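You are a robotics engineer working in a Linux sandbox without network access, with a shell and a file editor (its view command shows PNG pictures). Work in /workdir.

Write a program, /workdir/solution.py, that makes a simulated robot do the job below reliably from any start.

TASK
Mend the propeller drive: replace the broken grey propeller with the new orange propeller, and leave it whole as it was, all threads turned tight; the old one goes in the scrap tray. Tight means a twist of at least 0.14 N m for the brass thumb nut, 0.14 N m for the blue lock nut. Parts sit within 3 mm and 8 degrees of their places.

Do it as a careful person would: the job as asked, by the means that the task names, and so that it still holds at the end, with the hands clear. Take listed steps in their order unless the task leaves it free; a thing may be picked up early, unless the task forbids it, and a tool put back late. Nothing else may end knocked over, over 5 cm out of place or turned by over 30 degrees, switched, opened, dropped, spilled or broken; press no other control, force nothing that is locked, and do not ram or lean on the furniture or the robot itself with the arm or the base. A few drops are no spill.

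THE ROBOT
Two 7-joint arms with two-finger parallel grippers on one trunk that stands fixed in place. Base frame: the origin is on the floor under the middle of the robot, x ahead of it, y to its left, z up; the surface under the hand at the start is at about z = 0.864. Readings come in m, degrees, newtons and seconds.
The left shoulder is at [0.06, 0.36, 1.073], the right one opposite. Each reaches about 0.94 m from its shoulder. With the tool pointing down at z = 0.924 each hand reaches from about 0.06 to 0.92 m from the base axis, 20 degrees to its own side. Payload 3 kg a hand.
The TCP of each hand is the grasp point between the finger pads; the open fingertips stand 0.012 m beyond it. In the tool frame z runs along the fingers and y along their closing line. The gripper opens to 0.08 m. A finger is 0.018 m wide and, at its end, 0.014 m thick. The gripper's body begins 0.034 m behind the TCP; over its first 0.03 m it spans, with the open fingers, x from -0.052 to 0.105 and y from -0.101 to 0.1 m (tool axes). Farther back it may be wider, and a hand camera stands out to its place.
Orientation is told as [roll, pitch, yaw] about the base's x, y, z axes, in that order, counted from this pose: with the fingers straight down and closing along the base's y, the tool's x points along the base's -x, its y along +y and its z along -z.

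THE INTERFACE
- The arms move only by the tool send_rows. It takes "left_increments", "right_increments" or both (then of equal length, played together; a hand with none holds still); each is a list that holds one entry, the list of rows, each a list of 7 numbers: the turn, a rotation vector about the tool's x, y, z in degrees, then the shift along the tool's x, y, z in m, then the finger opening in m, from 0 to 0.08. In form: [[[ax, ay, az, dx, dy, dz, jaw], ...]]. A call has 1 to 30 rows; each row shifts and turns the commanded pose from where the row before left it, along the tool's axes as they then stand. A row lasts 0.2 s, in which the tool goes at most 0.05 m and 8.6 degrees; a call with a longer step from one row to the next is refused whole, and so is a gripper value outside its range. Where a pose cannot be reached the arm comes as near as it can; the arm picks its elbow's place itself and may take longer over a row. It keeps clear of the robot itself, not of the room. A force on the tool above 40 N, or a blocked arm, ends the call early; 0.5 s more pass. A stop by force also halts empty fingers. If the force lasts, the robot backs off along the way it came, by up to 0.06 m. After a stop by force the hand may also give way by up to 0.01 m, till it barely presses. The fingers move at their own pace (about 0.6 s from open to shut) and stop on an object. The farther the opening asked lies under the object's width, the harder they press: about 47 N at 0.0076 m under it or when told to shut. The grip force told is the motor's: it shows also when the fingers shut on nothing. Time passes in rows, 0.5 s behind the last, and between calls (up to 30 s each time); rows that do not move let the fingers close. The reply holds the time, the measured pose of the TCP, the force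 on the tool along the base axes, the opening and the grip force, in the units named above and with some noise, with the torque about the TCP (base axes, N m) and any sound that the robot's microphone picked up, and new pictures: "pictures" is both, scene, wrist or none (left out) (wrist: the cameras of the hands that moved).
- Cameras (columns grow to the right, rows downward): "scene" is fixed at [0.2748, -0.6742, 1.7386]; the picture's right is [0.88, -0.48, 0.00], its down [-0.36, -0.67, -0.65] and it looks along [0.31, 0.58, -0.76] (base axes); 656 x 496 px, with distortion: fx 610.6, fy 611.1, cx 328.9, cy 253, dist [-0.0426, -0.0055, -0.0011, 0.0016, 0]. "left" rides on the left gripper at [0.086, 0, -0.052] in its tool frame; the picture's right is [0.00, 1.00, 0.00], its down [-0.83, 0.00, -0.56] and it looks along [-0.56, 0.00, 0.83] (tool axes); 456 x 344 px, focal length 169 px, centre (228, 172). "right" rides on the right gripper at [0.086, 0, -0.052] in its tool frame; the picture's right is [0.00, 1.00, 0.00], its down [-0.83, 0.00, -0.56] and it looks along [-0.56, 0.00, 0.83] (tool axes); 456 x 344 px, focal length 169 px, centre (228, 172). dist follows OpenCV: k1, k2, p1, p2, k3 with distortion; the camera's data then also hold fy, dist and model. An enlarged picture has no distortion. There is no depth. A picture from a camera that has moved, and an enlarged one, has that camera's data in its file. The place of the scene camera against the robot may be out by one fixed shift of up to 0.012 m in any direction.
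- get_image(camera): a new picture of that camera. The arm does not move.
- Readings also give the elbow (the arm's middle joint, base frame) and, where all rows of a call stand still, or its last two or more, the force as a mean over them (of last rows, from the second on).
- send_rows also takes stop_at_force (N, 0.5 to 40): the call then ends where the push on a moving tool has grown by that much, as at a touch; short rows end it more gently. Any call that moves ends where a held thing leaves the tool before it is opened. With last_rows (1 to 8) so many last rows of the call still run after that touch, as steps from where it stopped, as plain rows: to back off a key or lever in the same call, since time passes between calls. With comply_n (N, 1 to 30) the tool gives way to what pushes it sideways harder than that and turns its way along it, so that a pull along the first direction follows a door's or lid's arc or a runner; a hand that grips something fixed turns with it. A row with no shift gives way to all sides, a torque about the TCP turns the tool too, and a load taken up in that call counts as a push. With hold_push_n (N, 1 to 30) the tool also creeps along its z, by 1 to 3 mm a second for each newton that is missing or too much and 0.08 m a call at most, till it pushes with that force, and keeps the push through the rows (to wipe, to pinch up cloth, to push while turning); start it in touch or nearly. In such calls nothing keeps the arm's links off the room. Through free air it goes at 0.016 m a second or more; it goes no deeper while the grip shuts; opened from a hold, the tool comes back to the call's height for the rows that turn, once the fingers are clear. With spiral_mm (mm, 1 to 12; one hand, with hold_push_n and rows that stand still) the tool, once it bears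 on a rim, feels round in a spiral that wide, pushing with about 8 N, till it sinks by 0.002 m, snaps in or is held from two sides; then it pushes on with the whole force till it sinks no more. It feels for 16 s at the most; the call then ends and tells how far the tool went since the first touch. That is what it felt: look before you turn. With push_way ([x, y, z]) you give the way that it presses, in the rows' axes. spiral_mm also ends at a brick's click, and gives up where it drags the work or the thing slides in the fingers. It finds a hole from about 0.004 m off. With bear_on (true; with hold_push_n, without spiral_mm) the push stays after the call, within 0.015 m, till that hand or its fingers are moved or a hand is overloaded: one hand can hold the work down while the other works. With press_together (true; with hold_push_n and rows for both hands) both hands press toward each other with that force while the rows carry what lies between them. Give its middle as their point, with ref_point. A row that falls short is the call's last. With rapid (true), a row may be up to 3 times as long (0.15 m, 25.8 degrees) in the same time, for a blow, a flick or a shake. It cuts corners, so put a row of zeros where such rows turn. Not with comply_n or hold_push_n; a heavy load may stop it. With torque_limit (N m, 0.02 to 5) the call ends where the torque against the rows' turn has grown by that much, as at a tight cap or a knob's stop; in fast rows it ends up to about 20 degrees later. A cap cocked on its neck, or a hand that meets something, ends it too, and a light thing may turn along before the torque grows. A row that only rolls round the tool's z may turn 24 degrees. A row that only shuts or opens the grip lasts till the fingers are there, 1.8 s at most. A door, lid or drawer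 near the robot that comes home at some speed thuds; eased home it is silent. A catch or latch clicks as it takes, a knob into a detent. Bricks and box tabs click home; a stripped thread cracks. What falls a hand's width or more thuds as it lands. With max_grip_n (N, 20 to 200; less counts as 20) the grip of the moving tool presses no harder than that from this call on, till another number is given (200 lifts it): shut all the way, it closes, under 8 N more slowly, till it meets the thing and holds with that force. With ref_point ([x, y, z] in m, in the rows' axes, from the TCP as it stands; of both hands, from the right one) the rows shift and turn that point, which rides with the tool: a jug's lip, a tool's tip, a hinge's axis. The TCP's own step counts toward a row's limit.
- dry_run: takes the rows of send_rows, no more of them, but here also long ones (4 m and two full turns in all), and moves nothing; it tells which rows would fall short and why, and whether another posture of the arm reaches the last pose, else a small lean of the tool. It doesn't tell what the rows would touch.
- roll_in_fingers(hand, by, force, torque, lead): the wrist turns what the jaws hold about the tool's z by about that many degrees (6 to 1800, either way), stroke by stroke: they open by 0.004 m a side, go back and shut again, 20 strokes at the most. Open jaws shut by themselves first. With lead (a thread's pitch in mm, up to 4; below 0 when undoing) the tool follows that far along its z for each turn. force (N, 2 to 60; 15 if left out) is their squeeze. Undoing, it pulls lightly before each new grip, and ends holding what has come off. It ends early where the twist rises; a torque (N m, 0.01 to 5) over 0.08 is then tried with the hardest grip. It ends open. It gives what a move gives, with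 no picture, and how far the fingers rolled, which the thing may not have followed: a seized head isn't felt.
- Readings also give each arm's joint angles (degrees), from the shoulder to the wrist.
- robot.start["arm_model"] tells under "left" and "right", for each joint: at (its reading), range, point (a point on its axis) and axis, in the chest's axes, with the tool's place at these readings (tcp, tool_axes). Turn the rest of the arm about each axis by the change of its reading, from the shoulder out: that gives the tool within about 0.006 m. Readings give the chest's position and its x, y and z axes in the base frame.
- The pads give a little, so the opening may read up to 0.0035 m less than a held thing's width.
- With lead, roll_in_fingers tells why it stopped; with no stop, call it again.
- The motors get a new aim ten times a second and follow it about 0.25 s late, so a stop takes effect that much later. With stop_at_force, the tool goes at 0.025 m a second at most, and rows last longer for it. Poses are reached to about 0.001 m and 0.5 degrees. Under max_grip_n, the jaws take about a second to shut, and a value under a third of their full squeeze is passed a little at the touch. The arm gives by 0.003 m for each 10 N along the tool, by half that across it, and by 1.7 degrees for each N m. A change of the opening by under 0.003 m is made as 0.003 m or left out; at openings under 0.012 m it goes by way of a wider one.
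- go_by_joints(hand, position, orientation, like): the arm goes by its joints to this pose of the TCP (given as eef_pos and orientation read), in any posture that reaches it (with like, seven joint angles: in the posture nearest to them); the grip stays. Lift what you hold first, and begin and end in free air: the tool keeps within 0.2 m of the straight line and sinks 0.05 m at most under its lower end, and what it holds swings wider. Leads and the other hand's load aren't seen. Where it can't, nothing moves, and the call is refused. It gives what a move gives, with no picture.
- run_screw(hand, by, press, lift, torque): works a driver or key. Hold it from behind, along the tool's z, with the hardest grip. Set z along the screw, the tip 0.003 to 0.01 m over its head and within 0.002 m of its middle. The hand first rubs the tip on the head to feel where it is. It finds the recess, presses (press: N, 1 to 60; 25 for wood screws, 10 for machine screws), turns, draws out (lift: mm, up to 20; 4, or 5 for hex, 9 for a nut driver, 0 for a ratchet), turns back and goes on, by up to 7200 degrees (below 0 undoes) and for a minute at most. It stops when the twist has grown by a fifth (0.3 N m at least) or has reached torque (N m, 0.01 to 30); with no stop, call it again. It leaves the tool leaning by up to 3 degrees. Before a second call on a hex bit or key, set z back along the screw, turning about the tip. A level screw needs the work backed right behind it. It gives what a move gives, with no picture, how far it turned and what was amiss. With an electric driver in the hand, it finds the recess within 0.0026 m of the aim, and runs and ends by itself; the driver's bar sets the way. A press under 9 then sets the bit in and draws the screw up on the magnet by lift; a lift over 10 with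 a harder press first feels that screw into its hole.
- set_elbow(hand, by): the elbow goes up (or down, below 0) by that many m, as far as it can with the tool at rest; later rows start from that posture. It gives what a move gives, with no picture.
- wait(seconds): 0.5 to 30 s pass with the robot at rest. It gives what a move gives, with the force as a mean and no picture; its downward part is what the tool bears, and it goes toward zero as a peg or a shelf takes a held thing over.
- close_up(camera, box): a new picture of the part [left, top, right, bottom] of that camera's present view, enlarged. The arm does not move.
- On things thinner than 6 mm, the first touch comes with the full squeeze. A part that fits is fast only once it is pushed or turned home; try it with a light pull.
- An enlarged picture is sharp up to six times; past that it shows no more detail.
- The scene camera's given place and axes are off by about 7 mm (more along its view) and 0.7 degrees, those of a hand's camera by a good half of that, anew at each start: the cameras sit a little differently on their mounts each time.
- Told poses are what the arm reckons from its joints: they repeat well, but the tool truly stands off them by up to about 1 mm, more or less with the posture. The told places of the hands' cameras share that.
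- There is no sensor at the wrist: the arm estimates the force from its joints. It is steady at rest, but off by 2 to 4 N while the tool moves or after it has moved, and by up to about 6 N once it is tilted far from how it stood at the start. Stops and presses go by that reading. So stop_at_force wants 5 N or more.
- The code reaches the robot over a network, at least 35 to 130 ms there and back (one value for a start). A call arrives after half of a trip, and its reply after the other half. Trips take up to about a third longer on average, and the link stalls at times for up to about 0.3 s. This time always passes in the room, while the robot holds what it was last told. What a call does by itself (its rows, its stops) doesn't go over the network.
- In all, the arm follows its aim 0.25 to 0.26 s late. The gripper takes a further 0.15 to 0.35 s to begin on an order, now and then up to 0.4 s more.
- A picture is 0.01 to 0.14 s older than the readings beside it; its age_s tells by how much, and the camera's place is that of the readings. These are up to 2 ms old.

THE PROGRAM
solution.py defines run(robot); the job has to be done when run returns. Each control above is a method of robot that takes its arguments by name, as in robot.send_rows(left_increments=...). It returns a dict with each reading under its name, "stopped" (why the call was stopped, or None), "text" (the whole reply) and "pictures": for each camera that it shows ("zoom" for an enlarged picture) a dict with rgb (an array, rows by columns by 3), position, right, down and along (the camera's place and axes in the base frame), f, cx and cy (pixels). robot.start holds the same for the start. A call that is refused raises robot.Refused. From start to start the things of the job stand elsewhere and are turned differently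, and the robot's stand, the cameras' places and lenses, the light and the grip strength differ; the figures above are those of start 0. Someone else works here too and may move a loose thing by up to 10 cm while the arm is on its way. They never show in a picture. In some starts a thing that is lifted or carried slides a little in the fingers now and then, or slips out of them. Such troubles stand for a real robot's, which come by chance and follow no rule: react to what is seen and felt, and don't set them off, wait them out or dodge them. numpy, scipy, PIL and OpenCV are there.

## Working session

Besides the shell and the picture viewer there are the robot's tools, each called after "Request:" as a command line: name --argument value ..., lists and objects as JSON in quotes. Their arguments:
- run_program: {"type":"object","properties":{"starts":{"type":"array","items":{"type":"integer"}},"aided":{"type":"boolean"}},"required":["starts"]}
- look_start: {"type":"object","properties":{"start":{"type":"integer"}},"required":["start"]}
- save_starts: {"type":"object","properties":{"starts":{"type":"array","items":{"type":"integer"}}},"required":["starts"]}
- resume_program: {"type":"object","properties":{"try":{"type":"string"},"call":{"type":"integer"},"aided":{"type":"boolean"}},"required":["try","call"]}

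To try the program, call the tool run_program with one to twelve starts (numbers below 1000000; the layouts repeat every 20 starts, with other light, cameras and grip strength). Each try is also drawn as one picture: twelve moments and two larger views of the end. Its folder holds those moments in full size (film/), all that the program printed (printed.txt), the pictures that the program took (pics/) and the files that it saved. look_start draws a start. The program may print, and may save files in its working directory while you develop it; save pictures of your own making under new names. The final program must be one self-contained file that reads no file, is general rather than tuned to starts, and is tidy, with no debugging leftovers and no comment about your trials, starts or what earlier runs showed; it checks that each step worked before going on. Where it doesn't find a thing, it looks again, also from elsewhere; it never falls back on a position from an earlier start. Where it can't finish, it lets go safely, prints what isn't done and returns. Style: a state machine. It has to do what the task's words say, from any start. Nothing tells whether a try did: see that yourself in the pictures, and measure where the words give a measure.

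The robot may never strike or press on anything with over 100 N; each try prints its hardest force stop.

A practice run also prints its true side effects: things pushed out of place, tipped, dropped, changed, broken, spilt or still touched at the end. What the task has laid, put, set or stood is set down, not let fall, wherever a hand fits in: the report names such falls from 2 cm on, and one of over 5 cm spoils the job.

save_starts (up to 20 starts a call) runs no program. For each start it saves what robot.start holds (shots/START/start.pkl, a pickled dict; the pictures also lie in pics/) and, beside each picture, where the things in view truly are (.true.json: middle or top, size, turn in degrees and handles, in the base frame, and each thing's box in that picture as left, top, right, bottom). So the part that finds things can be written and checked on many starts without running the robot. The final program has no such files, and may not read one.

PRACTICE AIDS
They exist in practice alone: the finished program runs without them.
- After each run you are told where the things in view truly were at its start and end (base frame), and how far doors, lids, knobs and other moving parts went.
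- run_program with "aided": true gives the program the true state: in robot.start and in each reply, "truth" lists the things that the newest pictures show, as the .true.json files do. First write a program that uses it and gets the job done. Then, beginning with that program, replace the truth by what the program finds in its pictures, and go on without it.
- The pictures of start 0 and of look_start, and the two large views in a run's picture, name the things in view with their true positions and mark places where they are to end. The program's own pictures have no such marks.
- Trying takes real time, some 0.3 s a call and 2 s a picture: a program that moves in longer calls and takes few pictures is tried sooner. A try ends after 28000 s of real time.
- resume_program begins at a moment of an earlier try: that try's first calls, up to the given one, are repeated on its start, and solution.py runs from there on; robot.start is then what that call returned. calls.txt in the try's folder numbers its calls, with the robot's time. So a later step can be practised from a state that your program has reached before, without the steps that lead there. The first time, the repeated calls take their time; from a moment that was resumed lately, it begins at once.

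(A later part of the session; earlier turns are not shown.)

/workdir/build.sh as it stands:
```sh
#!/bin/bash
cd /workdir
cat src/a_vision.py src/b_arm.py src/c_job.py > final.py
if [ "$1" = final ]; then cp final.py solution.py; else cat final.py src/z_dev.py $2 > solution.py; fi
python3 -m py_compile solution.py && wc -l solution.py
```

```bash
cd /workdir; sed -n 451,870p src/c_job.py
```

```text
        offset = heading(self.tray.angle + np.array([0, 90])) @ (place - self.tray.place)
        return np.all(np.abs(offset) + margins < (0.142, 0.047))

    def hover_over_part(self):
        """Bring a hand right over the loose part and see exactly where that lies now."""
        part = self.part
        for leeway in (0.012, 0.012, 0.012, 0.02, 0.02, 0.02):
            expected = part.place
            self.use(self.worker if part is self.old else self.arm_for(expected))
            steady = self.see_propeller() if part in self.propellers else self.see_round_part()
            if steady and distance(part.place, expected) < leeway:
                return
        raise Setback(f'the {part.name} is not found from close by')

    def see_propeller(self):
        """Update the loose propeller's place from two views; tells whether these agree."""
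        arm, part = self.arm, self.part
        if distance(arm.aim, part.place) > 0.05:
            arm.travel(arm.within_reach(part.place, self.plate + TRAVEL), self.plate + TRAVEL, 0, part.opening)
        sights = self.look_from_both_sides(part, part.place)
        (first, _, _), (second, _, _) = sights
        if not (first.convincing or second.convincing):
            raise Setback(f'the {part.name} is not where it was')
        middle = part.shape.face.mean(0)
        place, gap = crossing([view.origin for _, view, _ in sights], [first.place + middle, second.place + middle])
        turn = wrap(second.angle - first.angle, 180)
        if gap > 0.015 or abs(turn) > 20:
            part.place, part.angle = at(best([first, second]).place, part.place[2]), best([first, second]).angle
            return False
        part.place = at(place, np.clip(place[2] - middle[2], BENCH, STAND + 0.003))
        part.angle = first.angle + turn / 2
        doubted = part.lying
        part.lying = not (first.convincing and second.convincing and gap < 0.003 and abs(turn) < 3
                          and abs(place[2] - middle[2] - part.place[2]) < 0.004)
        return doubted or not part.lying

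    def see_round_part(self):
        """Update the place of the cone or of a ring; tells whether it was seen well."""
        arm, part = self.arm, self.part
        slots_matter = part is self.cone and not part.lying
        by_drive = distance(part.place, arm.shaft) < 0.22
        if slots_matter:
            yaw = arm.yaw_along(part.angle, part.place)
        else:
            yaw = arm.yaw_near(bearing(arm.shaft - part.place) if by_drive else 0, part.place)
        if by_drive or distance(arm.aim, part.place) > 0.08:
            arm.travel(arm.within_reach(part.place, self.plate + TRAVEL), self.plate + TRAVEL, yaw, part.opening)
        if not by_drive:
            arm.travel(arm.within_reach(part.place, BENCH + 0.105), BENCH + 0.105, yaw)
        view, found = self.examine(part.place, expected=True)
        if not found:
            raise Setback(f'the {part.name} is not where it was')
        if part is not self.cone or part.lying:
            return True
        angle, clearness = slot_angle(view, found.place)
        turn = wrap(angle - part.angle, 180) if clearness > 0.4 else 60
        part.angle += turn
        return slots_matter and abs(turn) < 4

    def examine(self, place, expected=False):
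        """Look closely for the cone or ring near this place, and note how it stands or lies there."""
        part, on_wood, others = self.part, not self.in_tray(place), self.obstacles()
        place = at(place, BENCH if on_wood else TRAY_FLOOR)
        middle = part.shape.face.mean(0)
        view = self.arm.look(place + middle, 0.034 + 1.25 * part.radius)

        def match(shape, near, reach, **options):
            return locate([view], shape, near, (reach, reach), **options,
                          where=lambda poses: view.clear_of(others, poses[:, :3] + middle))

        found = upright = best(match(part.shape, place, 0.03, free_depth=part is self.cone, by_colour=by_colour)
                               for by_colour in {on_wood, False})
        if upright.edges < 0.75:
            near = at(place if part is self.cone else upright.place, place[2])
            lying = best(match(part.side_shape, near, part.radius, angles=[angle], by_colour=on_wood)
                         for angle in range(0, 360, 15))
            if stands_out(view, part.side_shape, lying, 2 * part.radius):
                found = best([upright, lying])
        if found.score < 1.6 - 0.18 * expected:
            return view, None
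        part.place, part.lying = at(found.place, place[2]), found is not upright
        if part.lying:
            part.angle = found.angle
        return view, found

    def seen_on_bench(self, middle):
        """Whether one of the best matches on the bare wood around this place is the part."""
        part, tried, others = self.part, [np.zeros(2)], self.obstacles()
        view, margin = self.arm.look(middle, 0.22), -0.03 if part is self.new else 0.006

        def untried(poses):
            fresh = np.all([distance(poses[:, :2], place) > 0.04 for place in tried], 0)
            return fresh & (self.bench.bare_at(poses) > margin) & view.clear_of(others, poses[:, :3] + 0.008 * UP)

        for _ in range(3):
            found = locate([view], part.shape, middle, (0.2, 0.2), where=untried)
            if found.colour > 0.25 and self.confirm(found):
                return True
            tried.append(found.place[:2])
        return False

    def seen_in_tray(self):
        """Whether the part is in the tray or on its rim, where only its edges tell."""
        part, middle = self.part, at(self.tray.place, TRAY_FLOOR)
        if not part.blades:
            return any(self.examine(middle + along * heading(self.tray.angle))[1]
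                       for along in (-0.11, -0.055, 0, 0.055, 0.11))
        view, angles = self.arm.look(middle, 0.19), self.tray.angle + np.arange(-24, 25, 4)
        reach = np.abs(placed(TRAY_RIM * (1.4, 0.8, 1), [0, 0, 0, self.tray.angle])).max(0)[:2]
        poses = [(part.shape, 0, 0), (part.side_shape, 0.012, 0), (part.side_shape, 0.012, 180)]
        return self.confirm(best(locate([view], shape, middle + rise * UP, reach, angles + turn, by_colour=False)
                                 for shape, rise, turn in poses))

    def confirm(self, found):
        """Whether a match from afar is the part; if so, its place is noted."""
        if self.part not in self.propellers:
            return self.examine(found.place)[1] is not None
        if found.convincing:
            self.part.place, self.part.angle = found[:2]
        return found.convincing

    # Room for the hand

    def choose_spot(self):
        """The grip in which to set the held part down: on bare wood, in easy reach, with room around it."""
        arm, part, places = self.arm, self.part, self.bench.places[::2, ::2].reshape(-1, 3)
        from_drive, stretch = distance(places, arm.shaft), distance(places, arm.shoulder)
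        lack = (np.maximum(part.parking - from_drive, 0) + 8 * np.maximum(0.18 - from_drive, 0)
                + 0.3 * np.maximum(stretch - 0.66, 0) + 8 * np.maximum(stretch - 0.74, 0)
                + 2 * np.maximum(0.66 - places[:, 0], 0)
                + 8 * np.maximum(part.radius + 0.04 - self.bench.bare_at(places), 0)
                + 8 * np.maximum(self.bench.ends[0] + 0.14 - places[:, 1], 0))
        for other in self.kept:
            if other is not part and other.place is not None:
                lack += 2 * np.maximum((0.22 if self.cone in (other, part) else 0.075) - distance(places, other.place), 0)
        others, grips = KDTree(self.obstacles()[:, :2]), []
        for place in places[np.argsort(from_drive + 5 * lack)[:400]]:
            if part in self.rings and not part.upright_at:
                yaws = sorted(arm.yaws_along(arm.yaw, place, 15), key=lambda yaw: abs(yaw - arm.yaw))
            else:
                yaws = arm.yaws_along(90, place) + arm.yaws_along(0, place)
            for yaw in yaws:
                spine = place + np.linspace(-part.blades, part.blades, 11)[:, None] * heading(yaw)
                free = [self.bench.bare_at(spine), others.query(spine[:, :2])[0],
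                        *(distance(spine, spot) - 0.05 for spot in self.bad_spots)]
                if np.min(free) > part.radius + 0.015:
                    grips.append(Grip(place + part.hang * UP + part.held_at * heading(yaw), yaw, part.upright_at))
                    if self.room(grips[-1]) >= ROOMY:
                        return grips[-1]
        if not grips:
            raise Setback(f'there is no free place for the {part.name}')
        return max(grips, key=self.room)

    def obstacles(self):
        """Points on the drive, the tray's rim and the other parts."""
        on_drive = [*self.arm.shaft, self.blades]
        drive = [revolved(COWL, 18, 30), rectangle(0.06, 0.06, COWL[0, 1], 48), grid([0], [0], [0.02, SHAFT_TIP])]
        points = [placed(np.concatenate(drive), on_drive), placed(TRAY_RIM, [*self.tray.place, self.tray.angle])]
        for part in {*self.kept, *self.propellers} - {self.part}:
            if part in self.propellers:
                blades = grid(np.linspace(-BLADE_TIP, BLADE_TIP, 26), [-0.012, 0, 0.012], [0.01])
                points.append(placed(blades, on_drive if part.place is None else [*part.place, part.angle]))
            elif part.place is not None:
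                points.append(part.place + revolved([(part.radius, 0), (part.radius, part.thickness), (0, part.thickness)], 6, 12))
        return np.concatenate(points)

    def least_heights(self, places, yaw):
        """How low the TCP may be at these places for hand and load to pass over everything."""
        part, points, gap = self.part, self.obstacles(), 0.018
        length, bottom = part.radius + part.blades + abs(part.held_at), part.hang + part.clearance
        bottom += 0.5 * part.blades * part.lying
        load = [(-length, -part.radius, 0), (length, part.radius, bottom - gap)]
        low, high = np.array([*hand_boxes(2 * part.radius), load]).swapaxes(0, 1)
        local = ((points - places[:, None]) @ tool_axes(yaw))[:, :, None]
        under = ((low - BERTH < local) & (local < high + BERTH))[..., :2].all(3)
        uneven = (self.bench.bare_at(places) < part.radius) | (self.arm is self.helper)
        return np.maximum(BENCH + bottom + 0.025 * uneven, (under * (points[:, 2:] + high[:, 2] + gap)).max((1, 2)))

    def way_past_tray(self, start, end):
        """Corners of a way that leads along the tray's side rather than over it."""
        along, across = heading(self.tray.angle + np.array([0, 90]))
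        side = min((self.tray.place + sign * 0.125 * across for sign in (-1, 1)), key=lambda p: abs(p[0] - 0.72))
        corners = [] if self.in_tray(end) else [side - 0.16 * along, side + 0.16 * along]
        corners = [corner for corner in corners if ((corner - start) @ along) * ((end - corner) @ along) > 0]
        return [start, *sorted(corners, key=lambda corner: distance(corner, start)), end]

    def room(self, grip):
        """The least gap to other things, or to the end of the arm's reach, on the hand's way to this grip.

        It counts as smaller for each time that a grip like this has failed.
        """
        axes, boxes = tool_axes(grip.yaw, (0, grip.pitch)), hand_boxes(self.part.opening)
        entry = grip.place - ENTRY * axes[:, 2]
        way = polyline([grip.place, entry, at(entry, max(entry[2], BENCH + 0.16))], 10)
        local = ((self.obstacles() - way[:, None]) @ axes)[:, :, None]
        gap = np.maximum(boxes[:, 0] - local, local - boxes[:, 1]).max(3).min()
        stretch = np.linalg.norm(way - WRIST * axes[:, 2] - self.arm.shoulder, axis=1).max()
        failures = sum(abs(wrap(grip.yaw - tried.yaw)) < 35 and grip.pitch == tried.pitch
                       and distance(grip.place, tried.place) < 0.02 for tried in self.blocked)
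        return min(gap, REACH + 0.006 - stretch, ROOMY) - 0.012 * failures

    def choose_grip(self):
        """The best grip on the loose part of those that leave room. The hand leans over a lying one's top."""
        arm, part = self.arm, self.part
        place, yaws = part.place + part.hang * UP, arm.yaws_along(part.angle, part.place)
        if part.lying and not part.blades:
            place = part.place + (part.side_shape.face[:, 2].mean() + 0.005) * UP
            grips = [Grip(place, yaw, part.pitches[int(abs(wrap(yaw - part.angle)) < 90)]) for yaw in yaws]
            for turn in (0,) if part is self.cone else (0, 90, 70, 110, 50, 130):
                grips += [Grip(place, yaw, pitch) for pitch in (0, *part.pitches)
                          for yaw in arm.yaws_along(part.angle + turn, place)]
        elif part is self.cone:
            grips = [Grip(place + 0.004 * UP, yaw) for yaw in yaws]
        else:
            yaws = yaws if part.blades else arm.yaws_along(self.blades, place, 15)
            yaws.sort(key=lambda yaw: abs(yaw - arm.yaw_along(self.blades, arm.shaft)))
            shifts = (0, 0.04, -0.04) if part.blades else (0,)
            grips = [Grip(place + shift * heading(yaw) + 0.0015 * UP * (pitch != 0), yaw, pitch)
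                     for pitch in (0, -18, 20, 40) for shift in shifts for yaw in yaws]
        grip = max(grips, key=lambda grip: self.room(grip) - 0.004 * (distance(grip.place, place) > 0))
        if part is self.cone or self.room(grip) > -0.002:
            return grip
        nudges = 0.5 * part.thickness * heading(grip.yaw + np.array([0, 180]) + 90 * bool(part.blades))
        return max([grip, *(grip._replace(place=grip.place + nudge) for nudge in nudges)], key=self.room)

    def reach_for(self, grip):
        """Bring the open fingers gently around the loose part. A ring is centred crosswise first."""
        arm, part, yaw = self.arm, self.part, grip.yaw
        if part in self.rings and not part.lying:
            across = yaw + 90 * np.sign(arm.middle_yaw(grip.place) - yaw)
            if min(self.room(Grip(grip.place, angle)) for angle in np.linspace(across, yaw, 7)) > 0.002:
                yaw = across
        if grip.pitch:
            arm.rise_to(self.plate + TRAVEL)
        arm.tilt = (5 * np.sin(np.radians(yaw)) if part is self.new else 0, grip.pitch)
        target = grip.place + self.lean_offset(grip.yaw)
        entry = target - ENTRY * tool_axes(grip.yaw, arm.tilt)[:, 2]
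        arm.arrive(at(entry, max(arm.aim[2], entry[2])), yaw, min(part.opening + 0.004, WIDE_OPEN))
        for stop in (entry, target):
            if arm.feel(stop, step=0.005) and np.linalg.norm(arm.position - target) > 0.006 + 0.004 * part.lying:
                raise Setback(f'the hand met something on its way to the {part.name}')
        if yaw != grip.yaw:
            arm.squeeze(20)
            arm.release(part.opening)
            arm.turn_to(grip.yaw)
        if part is self.cone and not part.lying:
            arm.feel_down(target[2] - 0.010)

    # Carrying

    def over_tip(self):
        """Height of the TCP at which the held part clears the shaft."""
        return self.plate + SHAFT_TIP + self.part.hang + self.part.clearance

    def lean_offset(self, yaw):
        """From the middle of the held part to the TCP of a hand that leans sideways."""
        fingers = tool_axes(yaw, (self.arm.tilt[0], 0))[:, 2]
        return at((self.part.thickness / 2 - self.part.hang) * fingers, 0)

    def carry(self, target, yaw, pitch=0):
        """Take the held part to a place, no higher over the bench than the things on the way require."""
        arm, part, high = self.arm, self.part, self.over_tip()
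        if pitch or arm.tilt[1] or abs(yaw - arm.yaw) > 15:
            arm.rise_to(high)
            arm.tilt = (arm.tilt[0], 0)
            arm.go(arm.within_reach(arm.aim, high))
            arm.go(arm.aim, yaw)
        if pitch:
            arm.go(at(target, high))
            arm.tilt = (0, pitch)
            arm.go(arm.aim)
            return arm.arrive(target, step=0.02)
        way = evenly(self.way_past_tray(at(arm.aim, BENCH), at(target, BENCH)), 0.01)
        heights = np.maximum(self.least_heights(way, arm.yaw), self.least_heights(way, yaw))
        way[:, 2] = (heights - 2 * distance(way[:, None], way)).max(1)
        arm.arrive(target, yaw, via=evenly(way, 0.047))

    def set_down(self):
        """Stand the held part on a bare place of the bench; one that lay is tipped upright on the way."""
        arm, part = self.arm, self.part
        place, yaw, pitch = self.choose_spot()
        arm.tilt = (0, arm.tilt[1])
        try:
            self.carry(place + (part.clearance - 0.004 + 0.5 * part.blades * part.lying) * UP, yaw, pitch)
            if not arm.feel_down(place[2] - 0.012) or arm.position[2] > place[2] + 0.01 + part.thickness / 2:
                raise Setback('the bench is not felt')
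        except Setback:
            self.bad_spots += [place] if arm.load else []
            raise
        part.angle, part.lying = yaw, False
        self.let_go(at(place - part.held_at * heading(yaw), BENCH))

    def let_go(self, place):
        """Release the part at this place, or on the shaft, and draw the fingers back from it."""
        arm = self.arm
        arm.release(self.part.opening)
        self.part.place = place
        arm.back_off(ENTRY if abs(arm.tilt[1]) > 8 else 0.02)
        arm.tilt = (0, 0)

    # Work at the shaft

    def over_shaft(self, yaw, jaw):
        arm = self.arm
        if distance(arm.aim, arm.shaft) > 0.004:
            arm.travel(arm.shaft, self.plate + TRAVEL, yaw, jaw)
        else:
            arm.go(at(arm.shaft, arm.aim[2]), yaw, jaw)

    def feel_top(self):
        """Height of the top of what sits on the shaft: felt with the palm or the fingertips."""
        arm, part = self.arm, self.part
        reach = -PALM if part is self.cone else FINGERTIPS
        seated = self.plate + part.foot + part.thickness + reach
        yaw = arm.yaw_along(self.blades, arm.shaft)
        self.over_shaft(yaw, WIDE_OPEN if part is self.cone else 0.016)
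        arm.send(shift_row(arm.jaw))
        start = seated + (0.008 if self.goal is not State.MOUNT else 0.016)
        if arm.aim[2] > start and self.setbacks == 0:
            arm.arrive(at(arm.shaft, start), step=0.02)
        arm.feel_down(seated - 0.008)
        return arm.position[2] - reach

    def reach_around(self, top):
        """Bring the open fingers down beside the part on the shaft, whose top is at this height."""
        arm, part = self.arm, self.part
        if part is not self.cone:
            arm.go(at(arm.shaft, top + FINGERTIPS + 0.003), jaw=part.opening)
            arm.send(shift_row(part.opening))
            arm.go(at(arm.shaft, top - part.thickness + part.hang), step=0.008)

    def centre_on_shaft(self, height, opening):
        """Close the fingers on the shaft in two directions: they draw the hand onto its line."""
        arm = self.arm
        yaw = arm.yaw_along(self.blades, arm.shaft)
        self.over_shaft(yaw, arm.jaw)
        arm.go(at(arm.shaft, height + 0.013), jaw=opening, step=0.02)
        arm.send(shift_row(opening))
        for yaw in (yaw, yaw + 90 * arm.sign):
            arm.arrive(at(arm.shaft, height), yaw, step=0.008)
            if arm.squeeze(30) < 0.004:
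                raise Setback('the shaft is not felt')
            closing = heading(yaw + 90)
            arm.shaft = arm.shaft + closing * ((arm.position - arm.shaft) @ closing)
            arm.release(opening)

    def is_on_shaft(self):
        """Whether the held part is far down the shaft, or at least stopped by it when nudged aside."""
        arm, nudge = self.arm, 0.002
        if arm.position[2] < self.plate + SHAFT_TIP + self.part.hang - 0.008:
            return True
        reached = []
        for shift in (nudge, -2 * nudge, nudge):
            arm.send([[0, 0, 0, 0, shift, 0, 0]] + shift_row(0))
            reached.append(arm.position)
        return np.linalg.norm(reached[0] - reached[1]) < 1.2 * nudge

    def unscrew(self):
        """Undo the nut stroke by stroke, till a light pull lifts it."""
        arm, part = self.arm, self.part
        arm.turn_to(arm.middle_yaw(arm.shaft) - STROKE / 2)
        for _ in range(14):
            arm.go(at(arm.shaft, arm.aim[2]))
            arm.grip(part)
            arm.send(roll_rows(0, -STROKE, -ADVANCE))
            if self.comes_off(0.003):
                return
            arm.load = None
            clear = arm.read('width') + 0.008
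            arm.send(shift_row(clear) + roll_rows(clear, STROKE))
        raise Setback(f'the {part.name} does not come off')

    def screw_down(self, left):
        """Screw the nut down by this much and till the fingers slip; tells whether it is tight."""
        arm, part = self.arm, self.part
        left = np.clip(left, 0, 2 * THREAD)
        seated = arm.aim[2] - left
        clear = 2 * part.radius + 0.008
        for stroke in range(int(np.ceil(left / ADVANCE + 0.7))):
            arm.turn_to(arm.middle_yaw(arm.shaft) + STROKE / 2, clear)
            arm.grip(part)
            push = 0.003 if stroke == 0 and left > THREAD / 2 else 0
            arm.send(shift_row(0, push) + roll_rows(0, STROKE, min(ADVANCE, arm.aim[2] - seated))
                     + shift_row(0, -push))
            arm.release(clear)
        arm.go(at(arm.shaft, arm.aim[2]), arm.middle_yaw(arm.shaft) + 60)
        arm.reply = self.robot.roll_in_fingers(hand=arm.side, by=60, force=15, torque=TIGHT, lead=1000 * PITCH)
        arm.aim_as_measured()
        return 'rose to the torque' in (arm.reply['stopped'] or '')

    def twist_down(self):
        """Press the held part down lightly and turn it to and fro, so that it finds its way."""
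        self.arm.send(roll_rows(0, 21, step=3) + roll_rows(0, -42, step=3) + roll_rows(0, 21, step=3),
                      hold_push_n=6)

    def snap_cone(self):
        """Push the held cone down till it snaps onto the backplate; tells whether it stands a light pull."""
        arm = self.arm
        home = self.cone.seated_top - PALM
        if arm.position[2] > home + 0.009:
            self.twist_down()
        for _ in range(14):
            arm.send(shift_row(0, 0.002))
            if 'snap' in arm.reply['text'] or arm.read('contact_force')[2] > 28:
                break
        arm.go(at(arm.aim, arm.position[2] + 0.001), step=0.004)
        return not self.comes_off(0.002)

    def comes_off(self, pull):
        """Pull the held part up by this much; if it stays where it is, the hand goes back."""
        arm, before = self.arm, self.arm.position[2]
        arm.send(shift_row(0, -pull) + shift_row(0))
        if arm.position[2] > before + 0.6 * pull:
            return True
        arm.send(shift_row(0, pull))
        return False


def run(robot):
    Job(robot).run()
```

```bash
cd /workdir; cat src/z_dev.py src/z_drop.py src/z_cone.py; cat t11.py; cat mkx.py show.sh pm2.py drops.py ed.py
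```

```text
# ---- development harness
import pickle, sys, traceback
DEV = dict(save=True)
_log = open('log.txt', 'w')
def log(*a):
    print(*a, file=_log); _log.flush()
def _things(r):
    t = r.get('truth')
    if isinstance(t, dict): t = t.get('things', t)
    return t or []
SHORT = {'new orange propeller': 'new', 'spinner cone': 'cone', 'broken grey propeller': 'old', 'blue lock nut': 'blue', 'brass thumb nut': 'brass', 'propeller washer': 'washer', 'scrap tray': 'tray', 'propeller leaflet': 'leaf'}
class Spy:
    def __init__(s, robot):
        s._r = robot; s.n = 0; s.known = {}; s.pics = 0; s.state = ''
    def __getattr__(s, name):
        f = getattr(s._r, name)
        if name in ('start', 'Refused'): return f
        def call(**kw):
            s.n += 1
            r = f(**kw)
            h = kw.get('hand') or kw.get('camera') or ('left' if 'left_increments' in kw else 'right')
            if name in ('get_image', 'close_up'):
                s.pics += 1; p = list(r['pictures'].values())[0]; nm = 'p%03d_%s' % (s.pics, s.state)
                if DEV['save']: pickle.dump({'pic': p, 'truth': r.get('truth')}, open(nm + '.pkl', 'wb'))
                log('  #%d %s %s %s' % (s.n, name, h, nm))
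            else:
                rows = kw.get(h + '_increments'); o = {k: v for k, v in kw.items() if 'increments' not in k}
                extra = [x for x in r['text'].split('\n') if not x.startswith(('t:', 'left_', 'right_', 'chest', 'left joints allow', 'right joints allow'))]
                extra = [x.replace('; the commanded pose now lies on the row\'s line, as far along as the tool got', '').replace('the force on the tool changed by as much as was asked', 'TOUCH') for x in extra]
                log('  #%d t%.0f %s %s n%d p%s o%s F%s w%.4f g%.0f J%s %s %s' % (s.n, r['t'], name[:4], h[0], len(rows[0]) if rows else 0, r[h + '_eef_pos'], r[h + '_orientation'], r[h + '_contact_force'], r[h + '_width'], r[h + '_grasp_force'], '/'.join('%.0f' % x for x in r[h + '_joint angles']), o or '', extra or ''))
            for a in _things(r):
                k = SHORT.get(a['name'])
                if k and 'centre' in a:
                    v = (a['centre'], a.get('yaw'), a.get('tilt'))
                    if s.known.get(k) != v: s.known[k] = v; log('        TRUE', k, *v)
            return r
        return call
LYING = []
_locate, _slot = locate, slot_angle
def locate(views, shape, centre, reach, *a, **k):
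    m = _locate(views, shape, centre, reach, *a, **k)
    name = [n for n, v in globals().items() if v is shape and n.endswith('SHAPE')] or ['prop' if shape.turn_step else 'ring']
    if shape.faint: LYING.append(m); return m
    log('     LOCATE', name[0], np.round(m.place, 4), 'ang %.1f col %.2f edge %.2f' % (m.angle, m.colour, m.edges))
    return m
def slot_angle(*a):
    r = _slot(*a); log('     SLOT %.1f %.2f' % r); return r
def _wrap_state(name):
    f = getattr(Job, name)
    def g(self):
        self.robot.state = name + ('_' + self.part.name.split()[0] if self.part else '')
        log('STATE', name, self.part and self.part.name, 'call', self.robot.n); snapshot(self, name)
        try: return f(self)
        except Setback as e: log('SETBACK', e); raise
    setattr(Job, name, g)
for _s in State:
    if _s is not State.DONE: _wrap_state(_s.name.lower())
_examine = Job.examine
def _ex(self, place, **k):
    LYING.clear(); r = _examine(self, place, **k)
    if LYING: m = best(LYING); log('     LYING', np.round(m.place, 4), 'ang %.1f col %.2f edge %.2f' % (m.angle, m.colour, m.edges), '->', r[1] is not None, self.part.lying)
    return r
Job.examine = _ex
def _logged(name):
    f = getattr(Job, name)
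    def g(self):
        r = f(self); log('     POSTURE', np.round(r[0], 3), np.round(r[1:]), 'room %.3f' % self.room(r)); return r
    setattr(Job, name, g)
_logged('choose_grip'); _logged('choose_spot')
_feel_top = Job.feel_top
def _ft(self):
    z = _feel_top(self); log('     TOP %s %.4f seated %s shaft %s' % (self.part.name, z, self.part.seated_top, np.round(self.arm.shaft, 4))); return z
Job.feel_top = _ft
def run(robot):
    spy = Spy(robot); job = Job(spy)
    try: job.run()
    except Exception: log(traceback.format_exc()); raise
    finally: pickle.dump(SNAPS, open('states.pkl', 'wb'))
    log('lens', [np.round(a.lens_shift * 1000, 1) for a in job.arms])
SNAPS = {}
_PARTS = ['cone', 'blue', 'brass', 'washer', 'old', 'new']
def _enc(job, v):
    if isinstance(v, Part): return ('@part', [n for n in _PARTS if getattr(job, n) is v][0])
    if isinstance(v, Arm): return ('@arm', job.arms.index(v))
    if isinstance(v, BenchMap): return ('@bench', _enc(job, v.bare))
    if isinstance(v, State): return ('@state', v.name)
    if isinstance(v, Grip): return ('@grip', [_enc(job, x) for x in v])
    if isinstance(v, Found): return ('@found', [_enc(job, x) for x in v])
    if isinstance(v, np.ndarray): return ('@array', v.tolist()) if v.size < 100 else ('@big', v.shape, v.astype(np.float16).tobytes())
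    if isinstance(v, (list, tuple)): return ('@' + type(v).__name__, [_enc(job, x) for x in v])
    if isinstance(v, np.generic): return v.item()
    return v
def _dec(job, v):
    if not isinstance(v, tuple): return v
    t = v[0]
    if t == '@part': return getattr(job, v[1])
    if t == '@arm': return job.arms[v[1]]
    if t == '@bench':
        b = BenchMap.__new__(BenchMap); b.bare = _dec(job, v[1]); b.ends = np.arange(-0.9, 0.9, 0.004)[(b.bare > 0).any(0)][[0, -1]]; b.places = grid(np.arange(0.4, 1.0, 0.004), np.arange(-0.9, 0.9, 0.004), [BENCH]).reshape(150, 450, 3); return b
    if t == '@state': return State[v[1]]
    if t == '@grip': return Grip(*[_dec(job, x) for x in v[1]])
    if t == '@found': return Found(*[_dec(job, x) for x in v[1]])
    if t == '@array': return np.array(v[1])
    if t == '@big': return np.frombuffer(v[2], np.float16).astype(float).reshape(v[1])
    return {'@list': list, '@tuple': tuple}[t](_dec(job, x) for x in v[1])
def snapshot(job, state):
    e = lambda o, skip: {k: _enc(job, v) for k, v in o.__dict__.items() if k not in skip}
    import zlib
    SNAPS[job.robot.n, state] = zlib.compress(pickle.dumps(dict(job=e(job, ['robot', 'arms'] + _PARTS), arms=[e(a, ['robot', 'reply']) for a in job.arms],
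        parts={n: {k: _enc(job, v) for k, v in getattr(job, n).__dict__.items() if k in ('seated_top', 'place', 'angle', 'lying', 'loose', 'upright_at', 'held_at')} for n in _PARTS})))
def restore(robot, blob, call):
    import zlib, base64
    d = pickle.loads(zlib.decompress(base64.b64decode(blob)))
    spy = Spy(robot); spy.n = call
    init = Arm.__init__
    def bare(self, r, side): self.robot, self.side, self.reply = r, side, r.start
    Arm.__init__ = bare; job = Job(spy); Arm.__init__ = init
    for a, s in zip(job.arms, d['arms']): a.__dict__.update({k: _dec(job, v) for k, v in s.items()})
    job.__dict__.update({k: _dec(job, v) for k, v in d['job'].items()})
    if isinstance(job.bench, tuple):
        job.bench = _dec(job, ('@bench', _enc(job, job.bench[1].reshape(150, 450))))
    for n, s in d['parts'].items(): getattr(job, n).__dict__.update({k: _dec(job, v) for k, v in s.items()})
    return job
def go_on(job, state):
    try: job.run(State[state.upper()])
    except Exception: log(traceback.format_exc()); raise
    finally: pickle.dump(SNAPS, open('states.pkl', 'wb'))


# ---- practice drops
DROP = dict(left=None, p=0.45, rng=None, count=0, most=5)
_send, _grip = Arm.send, Arm.grip
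def _g(self, part, **k):
    r = _grip(self, part, **k)
    if DROP['rng'] is None: DROP['rng'] = np.random.default_rng(int(self.robot.start['pictures']['scene']['rgb'].sum()))
    rng = DROP['rng']; DROP['left'] = None
    if self.robot.state.startswith(('take_off', 'pick_up')) and DROP['count'] < DROP['most'] and rng.random() < DROP.get(part.name.split()[0], DROP['p']):
        DROP['left'] = int(rng.integers(*DROP.get('rows', (4, 22))))
    return r
def _s(self, rows, **o):
    rows = np.array(rows, float)
    if self.load and DROP['left'] is not None and not o and np.linalg.norm(rows[:, 3:6], axis=1).sum() > 0.01:
        k = DROP['left']
        if k < len(rows):
            DROP['left'] = None; DROP['count'] += 1
            rows = rows[:k + 2]; rows[k:, 6] = min(self.read('width') + 0.008, 0.08)
            load, self.load = self.load, None
            log('INJECTED DROP', load.name)
            _send(self, rows); self.load = load
            return _send(self, shift_row(0))
        DROP['left'] -= len(rows)
    return _send(self, rows, **o)
Arm.send, Arm.grip = _s, _g


# ---- practice drops
DROP = dict(left=None, p=0.45, rng=None, count=0, most=5)
_send, _grip = Arm.send, Arm.grip
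def _g(self, part, **k):
    r = _grip(self, part, **k)
    if DROP['rng'] is None: DROP['rng'] = np.random.default_rng(int(self.robot.start['pictures']['scene']['rgb'].sum()))
    rng = DROP['rng']; DROP['left'] = None
    if self.robot.state.startswith(('take_off', 'pick_up')) and DROP['count'] < DROP['most'] and rng.random() < DROP.get(part.name.split()[0], DROP['p']):
        DROP['left'] = int(rng.integers(*DROP.get('rows', (4, 22))))
    return r
def _s(self, rows, **o):
    rows = np.array(rows, float)
    if self.load and DROP['left'] is not None and not o and np.linalg.norm(rows[:, 3:6], axis=1).sum() > 0.01:
        k = DROP['left']
        if k < len(rows):
            DROP['left'] = None; DROP['count'] += 1
            rows = rows[:k + 2]; rows[k:, 6] = min(self.read('width') + 0.008, 0.08)
            load, self.load = self.load, None
            log('INJECTED DROP', load.name)
            _send(self, rows); self.load = load
            return _send(self, shift_row(0))
        DROP['left'] -= len(rows)
    return _send(self, rows, **o)
Arm.send, Arm.grip = _s, _g
DROP.update(p=0.7, most=3)
def run(robot):
    spy = Spy(robot); job = Job(spy)
    job.steps = [(job.cone, State.PARK), (job.cone, State.MOUNT)] * 2
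    try: job.run()
    except Exception: log(traceback.format_exc()); raise
    finally: pickle.dump(SNAPS, open('states.pkl', 'wb'))
import sys,glob,pickle,numpy as np,os
exec(open('final.py').read())
from multiprocessing import Pool
class R:
    start={}; Refused=Exception
Arm.__init__=lambda s,*a: None
job=Job(R())
P={'blue':(job.blue,'blue lock nut'),'brass':(job.brass,'brass thumb nut'),'washer':(job.washer,'propeller washer'),'spinner':(job.cone,'spinner cone')}
def one(f):
    k=f[:-4].split('_')[-1]
    if k not in P: return
    d=pickle.load(open(f,'rb')); pic=d['pic']
    if pic['f']<500: return
    part,name=P[k]; view=View(pic)
    t=d['truth']; t=t.get('things',t) if isinstance(t,dict) else t or []
    tr=[a for a in t if a['name']==name and 'centre' in a]
    tray=[a for a in t if a['name']=='scrap tray']
    ray=view.axes.T@np.array([*((np.array(pic['rgb'].shape[1::-1])/2-view.middle)/view.focal),1])
    h=BENCH+part.shape.face.mean(0)[2]; place=view.origin+ray*(h-view.origin[2])/ray[2]
    in_tray=abs(place[0]-0.645)<0.047 and 0.17<place[1]<0.5
    place=at(place,TRAY_FLOOR if in_tray else BENCH)
    out=[]
    for bc in ([False] if in_tray else [True,False]):
        up=locate([view],part.shape,place,(0.03,0.03),free_depth=part is job.cone,by_colour=bc); out.append(up)
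    up=out[0]; near=at(place if part is job.cone else up.place,place[2])
    ly=best([locate([view],part.side_shape,near,(part.radius,)*2,[a],by_colour=not in_tray) for a in range(0,360,15)]) if up.edges<0.75 else None
    side=None
    if ly:
        s=0.2*part.side_shape.step
        poses=np.array([[*ly.place+sd*2*part.radius*heading(ly.angle+90),ly.angle] for sd in (-1,1)])
        side=max(part.side_shape.edge_match(view,p[None],2*0.8*s*view.scale(p[:3]))[0] for p in poses)
    return f,k,in_tray,(tr[0]['centre'],tr[0].get('tilt')) if tr else None,[tuple(o) for o in out],ly and tuple(ly),side
fs=sorted(sum([glob.glob(f'runs/{r}*/p*_{s}_*.pkl') for r in sys.argv[1:] for s in('search','pick_up','park')],[]))
print(len(fs))
with Pool(2) as p: res=[r for r in p.map(one,fs,4) if r]
pickle.dump(res,open('tmp/t11.pkl','wb')); print(len(res))
import sys, pickle, base64, subprocess
# mkx.py run call state < body   (body uses job, robot)
run, call, state = sys.argv[1], int(sys.argv[2]), sys.argv[3]
snaps = pickle.load(open(f'runs/{run}/states.pkl','rb'))
blob = base64.b64encode(snaps[call, state]).decode()
body = sys.stdin.read()
open('tmp/x.py','w').write(f"\ndef run(robot):\n    job = restore(robot, '{blob}', {call})\n    try:\n" + ''.join('        '+l+'\n' for l in body.splitlines()) + "    except Exception: log(traceback.format_exc()); raise\n    finally: pickle.dump(SNAPS, open('states.pkl', 'wb'))\n")
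subprocess.run(['./build.sh','dev','tmp/x.py'])
#!/bin/bash
# show.sh run from to : compact log lines between call numbers
awk -v a=$2 -v b=$3 '{ if (match($0,/^  #[0-9]+/)) n=substr($0,4,RLENGTH-3)+0; if (n>=a && n<=b) print }' runs/$1/log.txt | sed -e 's/send //' -e "s/{'max_grip_n': 200}//" -e "s/{'stop_at_force': \([0-9]*\)}/S\1/" -e "s/stopped in row/row/" -e "s/ (left hand)//" -e "s/; the commanded pose is now the measured one//" -e 's/^ *//' -e 's/, /,/g' | sed -e "s# J[-0-9]*/[-0-9/]*/\([-0-9]*\) # J\1 #" | cut -c1-${4:-190}
import sys, pickle, glob, cv2, numpy as np
ims=[]
for a in sys.argv[1:]:
    run,n=a.split(':')
    f=glob.glob(f'runs/{run}/p{int(n):03d}_*.pkl')[0]
    im=pickle.load(open(f,'rb'))['pic']['rgb'][:,:,::-1]
    im=cv2.resize(np.ascontiguousarray(im),(456,344)); cv2.putText(im,a,(4,16),0,0.5,(0,255,0),1); ims.append(im)
while len(ims)%3: ims.append(np.zeros_like(ims[0]))
cv2.imwrite('v.png',np.vstack([np.hstack(ims[i:i+3]) for i in range(0,len(ims),3)]))
import sys,glob,re
SH={'new':'new','spinner':'cone','old':'old','blue':'blue','brass':'brass','washer':'washer'}
for f in sorted(sum([glob.glob(f'runs/{a}*/log.txt') for a in sys.argv[1:]],[]),key=lambda f:(f[5:8],int(re.search(r'start(\d+)',f)[1]))):
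    L=open(f).read().split('\n'); 
    for i,l in enumerate(L):
        m=re.match(r'SETBACK the (\w+).* slipped',l)
        if not m: continue
        k=SH[m[1]]; st=[x for x in L[:i] if x.startswith('STATE')][-1].split()[1]
        p=re.search(r' p\[(.*?)\]',[x for x in L[:i] if ' send ' in x][-1])[1]
        true=None; seq=[]; first=True
        for x in L[max(0,i-8):]:
            if x.startswith('        TRUE '+k) and first: true=x.strip()[6+len(k):]
            if x is l or x==l and not seq: seq.append(''); continue
            if not seq: continue
            if x.startswith('STATE'):
                s=x.split()[1]
                if s in('pick_up','next_step','give_up','seat','take_off'): first=False
                if s in('next_step','give_up','mount','scrap','clear'): seq.append(s); break
                if s!='recover': seq.append(s[:4])
            if x.startswith('SETBACK'):
                seq.append('!'+x.split(' ',2)[2][-18:].replace(' ','_'))
                if 'slipped' in x: break
        print(f[5:-8],k,st,'@',' '.join('%.2f'%float(v) for v in p.split(',')),'->',true,' '.join(seq[:9]), seq[-1] if len(seq)>9 else '')
def sub(path, pairs):
    s=open(path).read()
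    for a,b in pairs:
        assert s.count(a)==1,(s.count(a),a)
        s=s.replace(a,b)
    open(path,'w').write(s)
def between(path, a, b, new):
    s=open(path).read(); assert s.count(a)==1,(s.count(a),a); i=s.index(a); j=s.index(b,i)
    open(path,'w').write(s[:i]+new+s[j:])
```

```bash
cd /workdir; ./build.sh dev; cp -r src old/src_v5
```

```text
1614 solution.py
```

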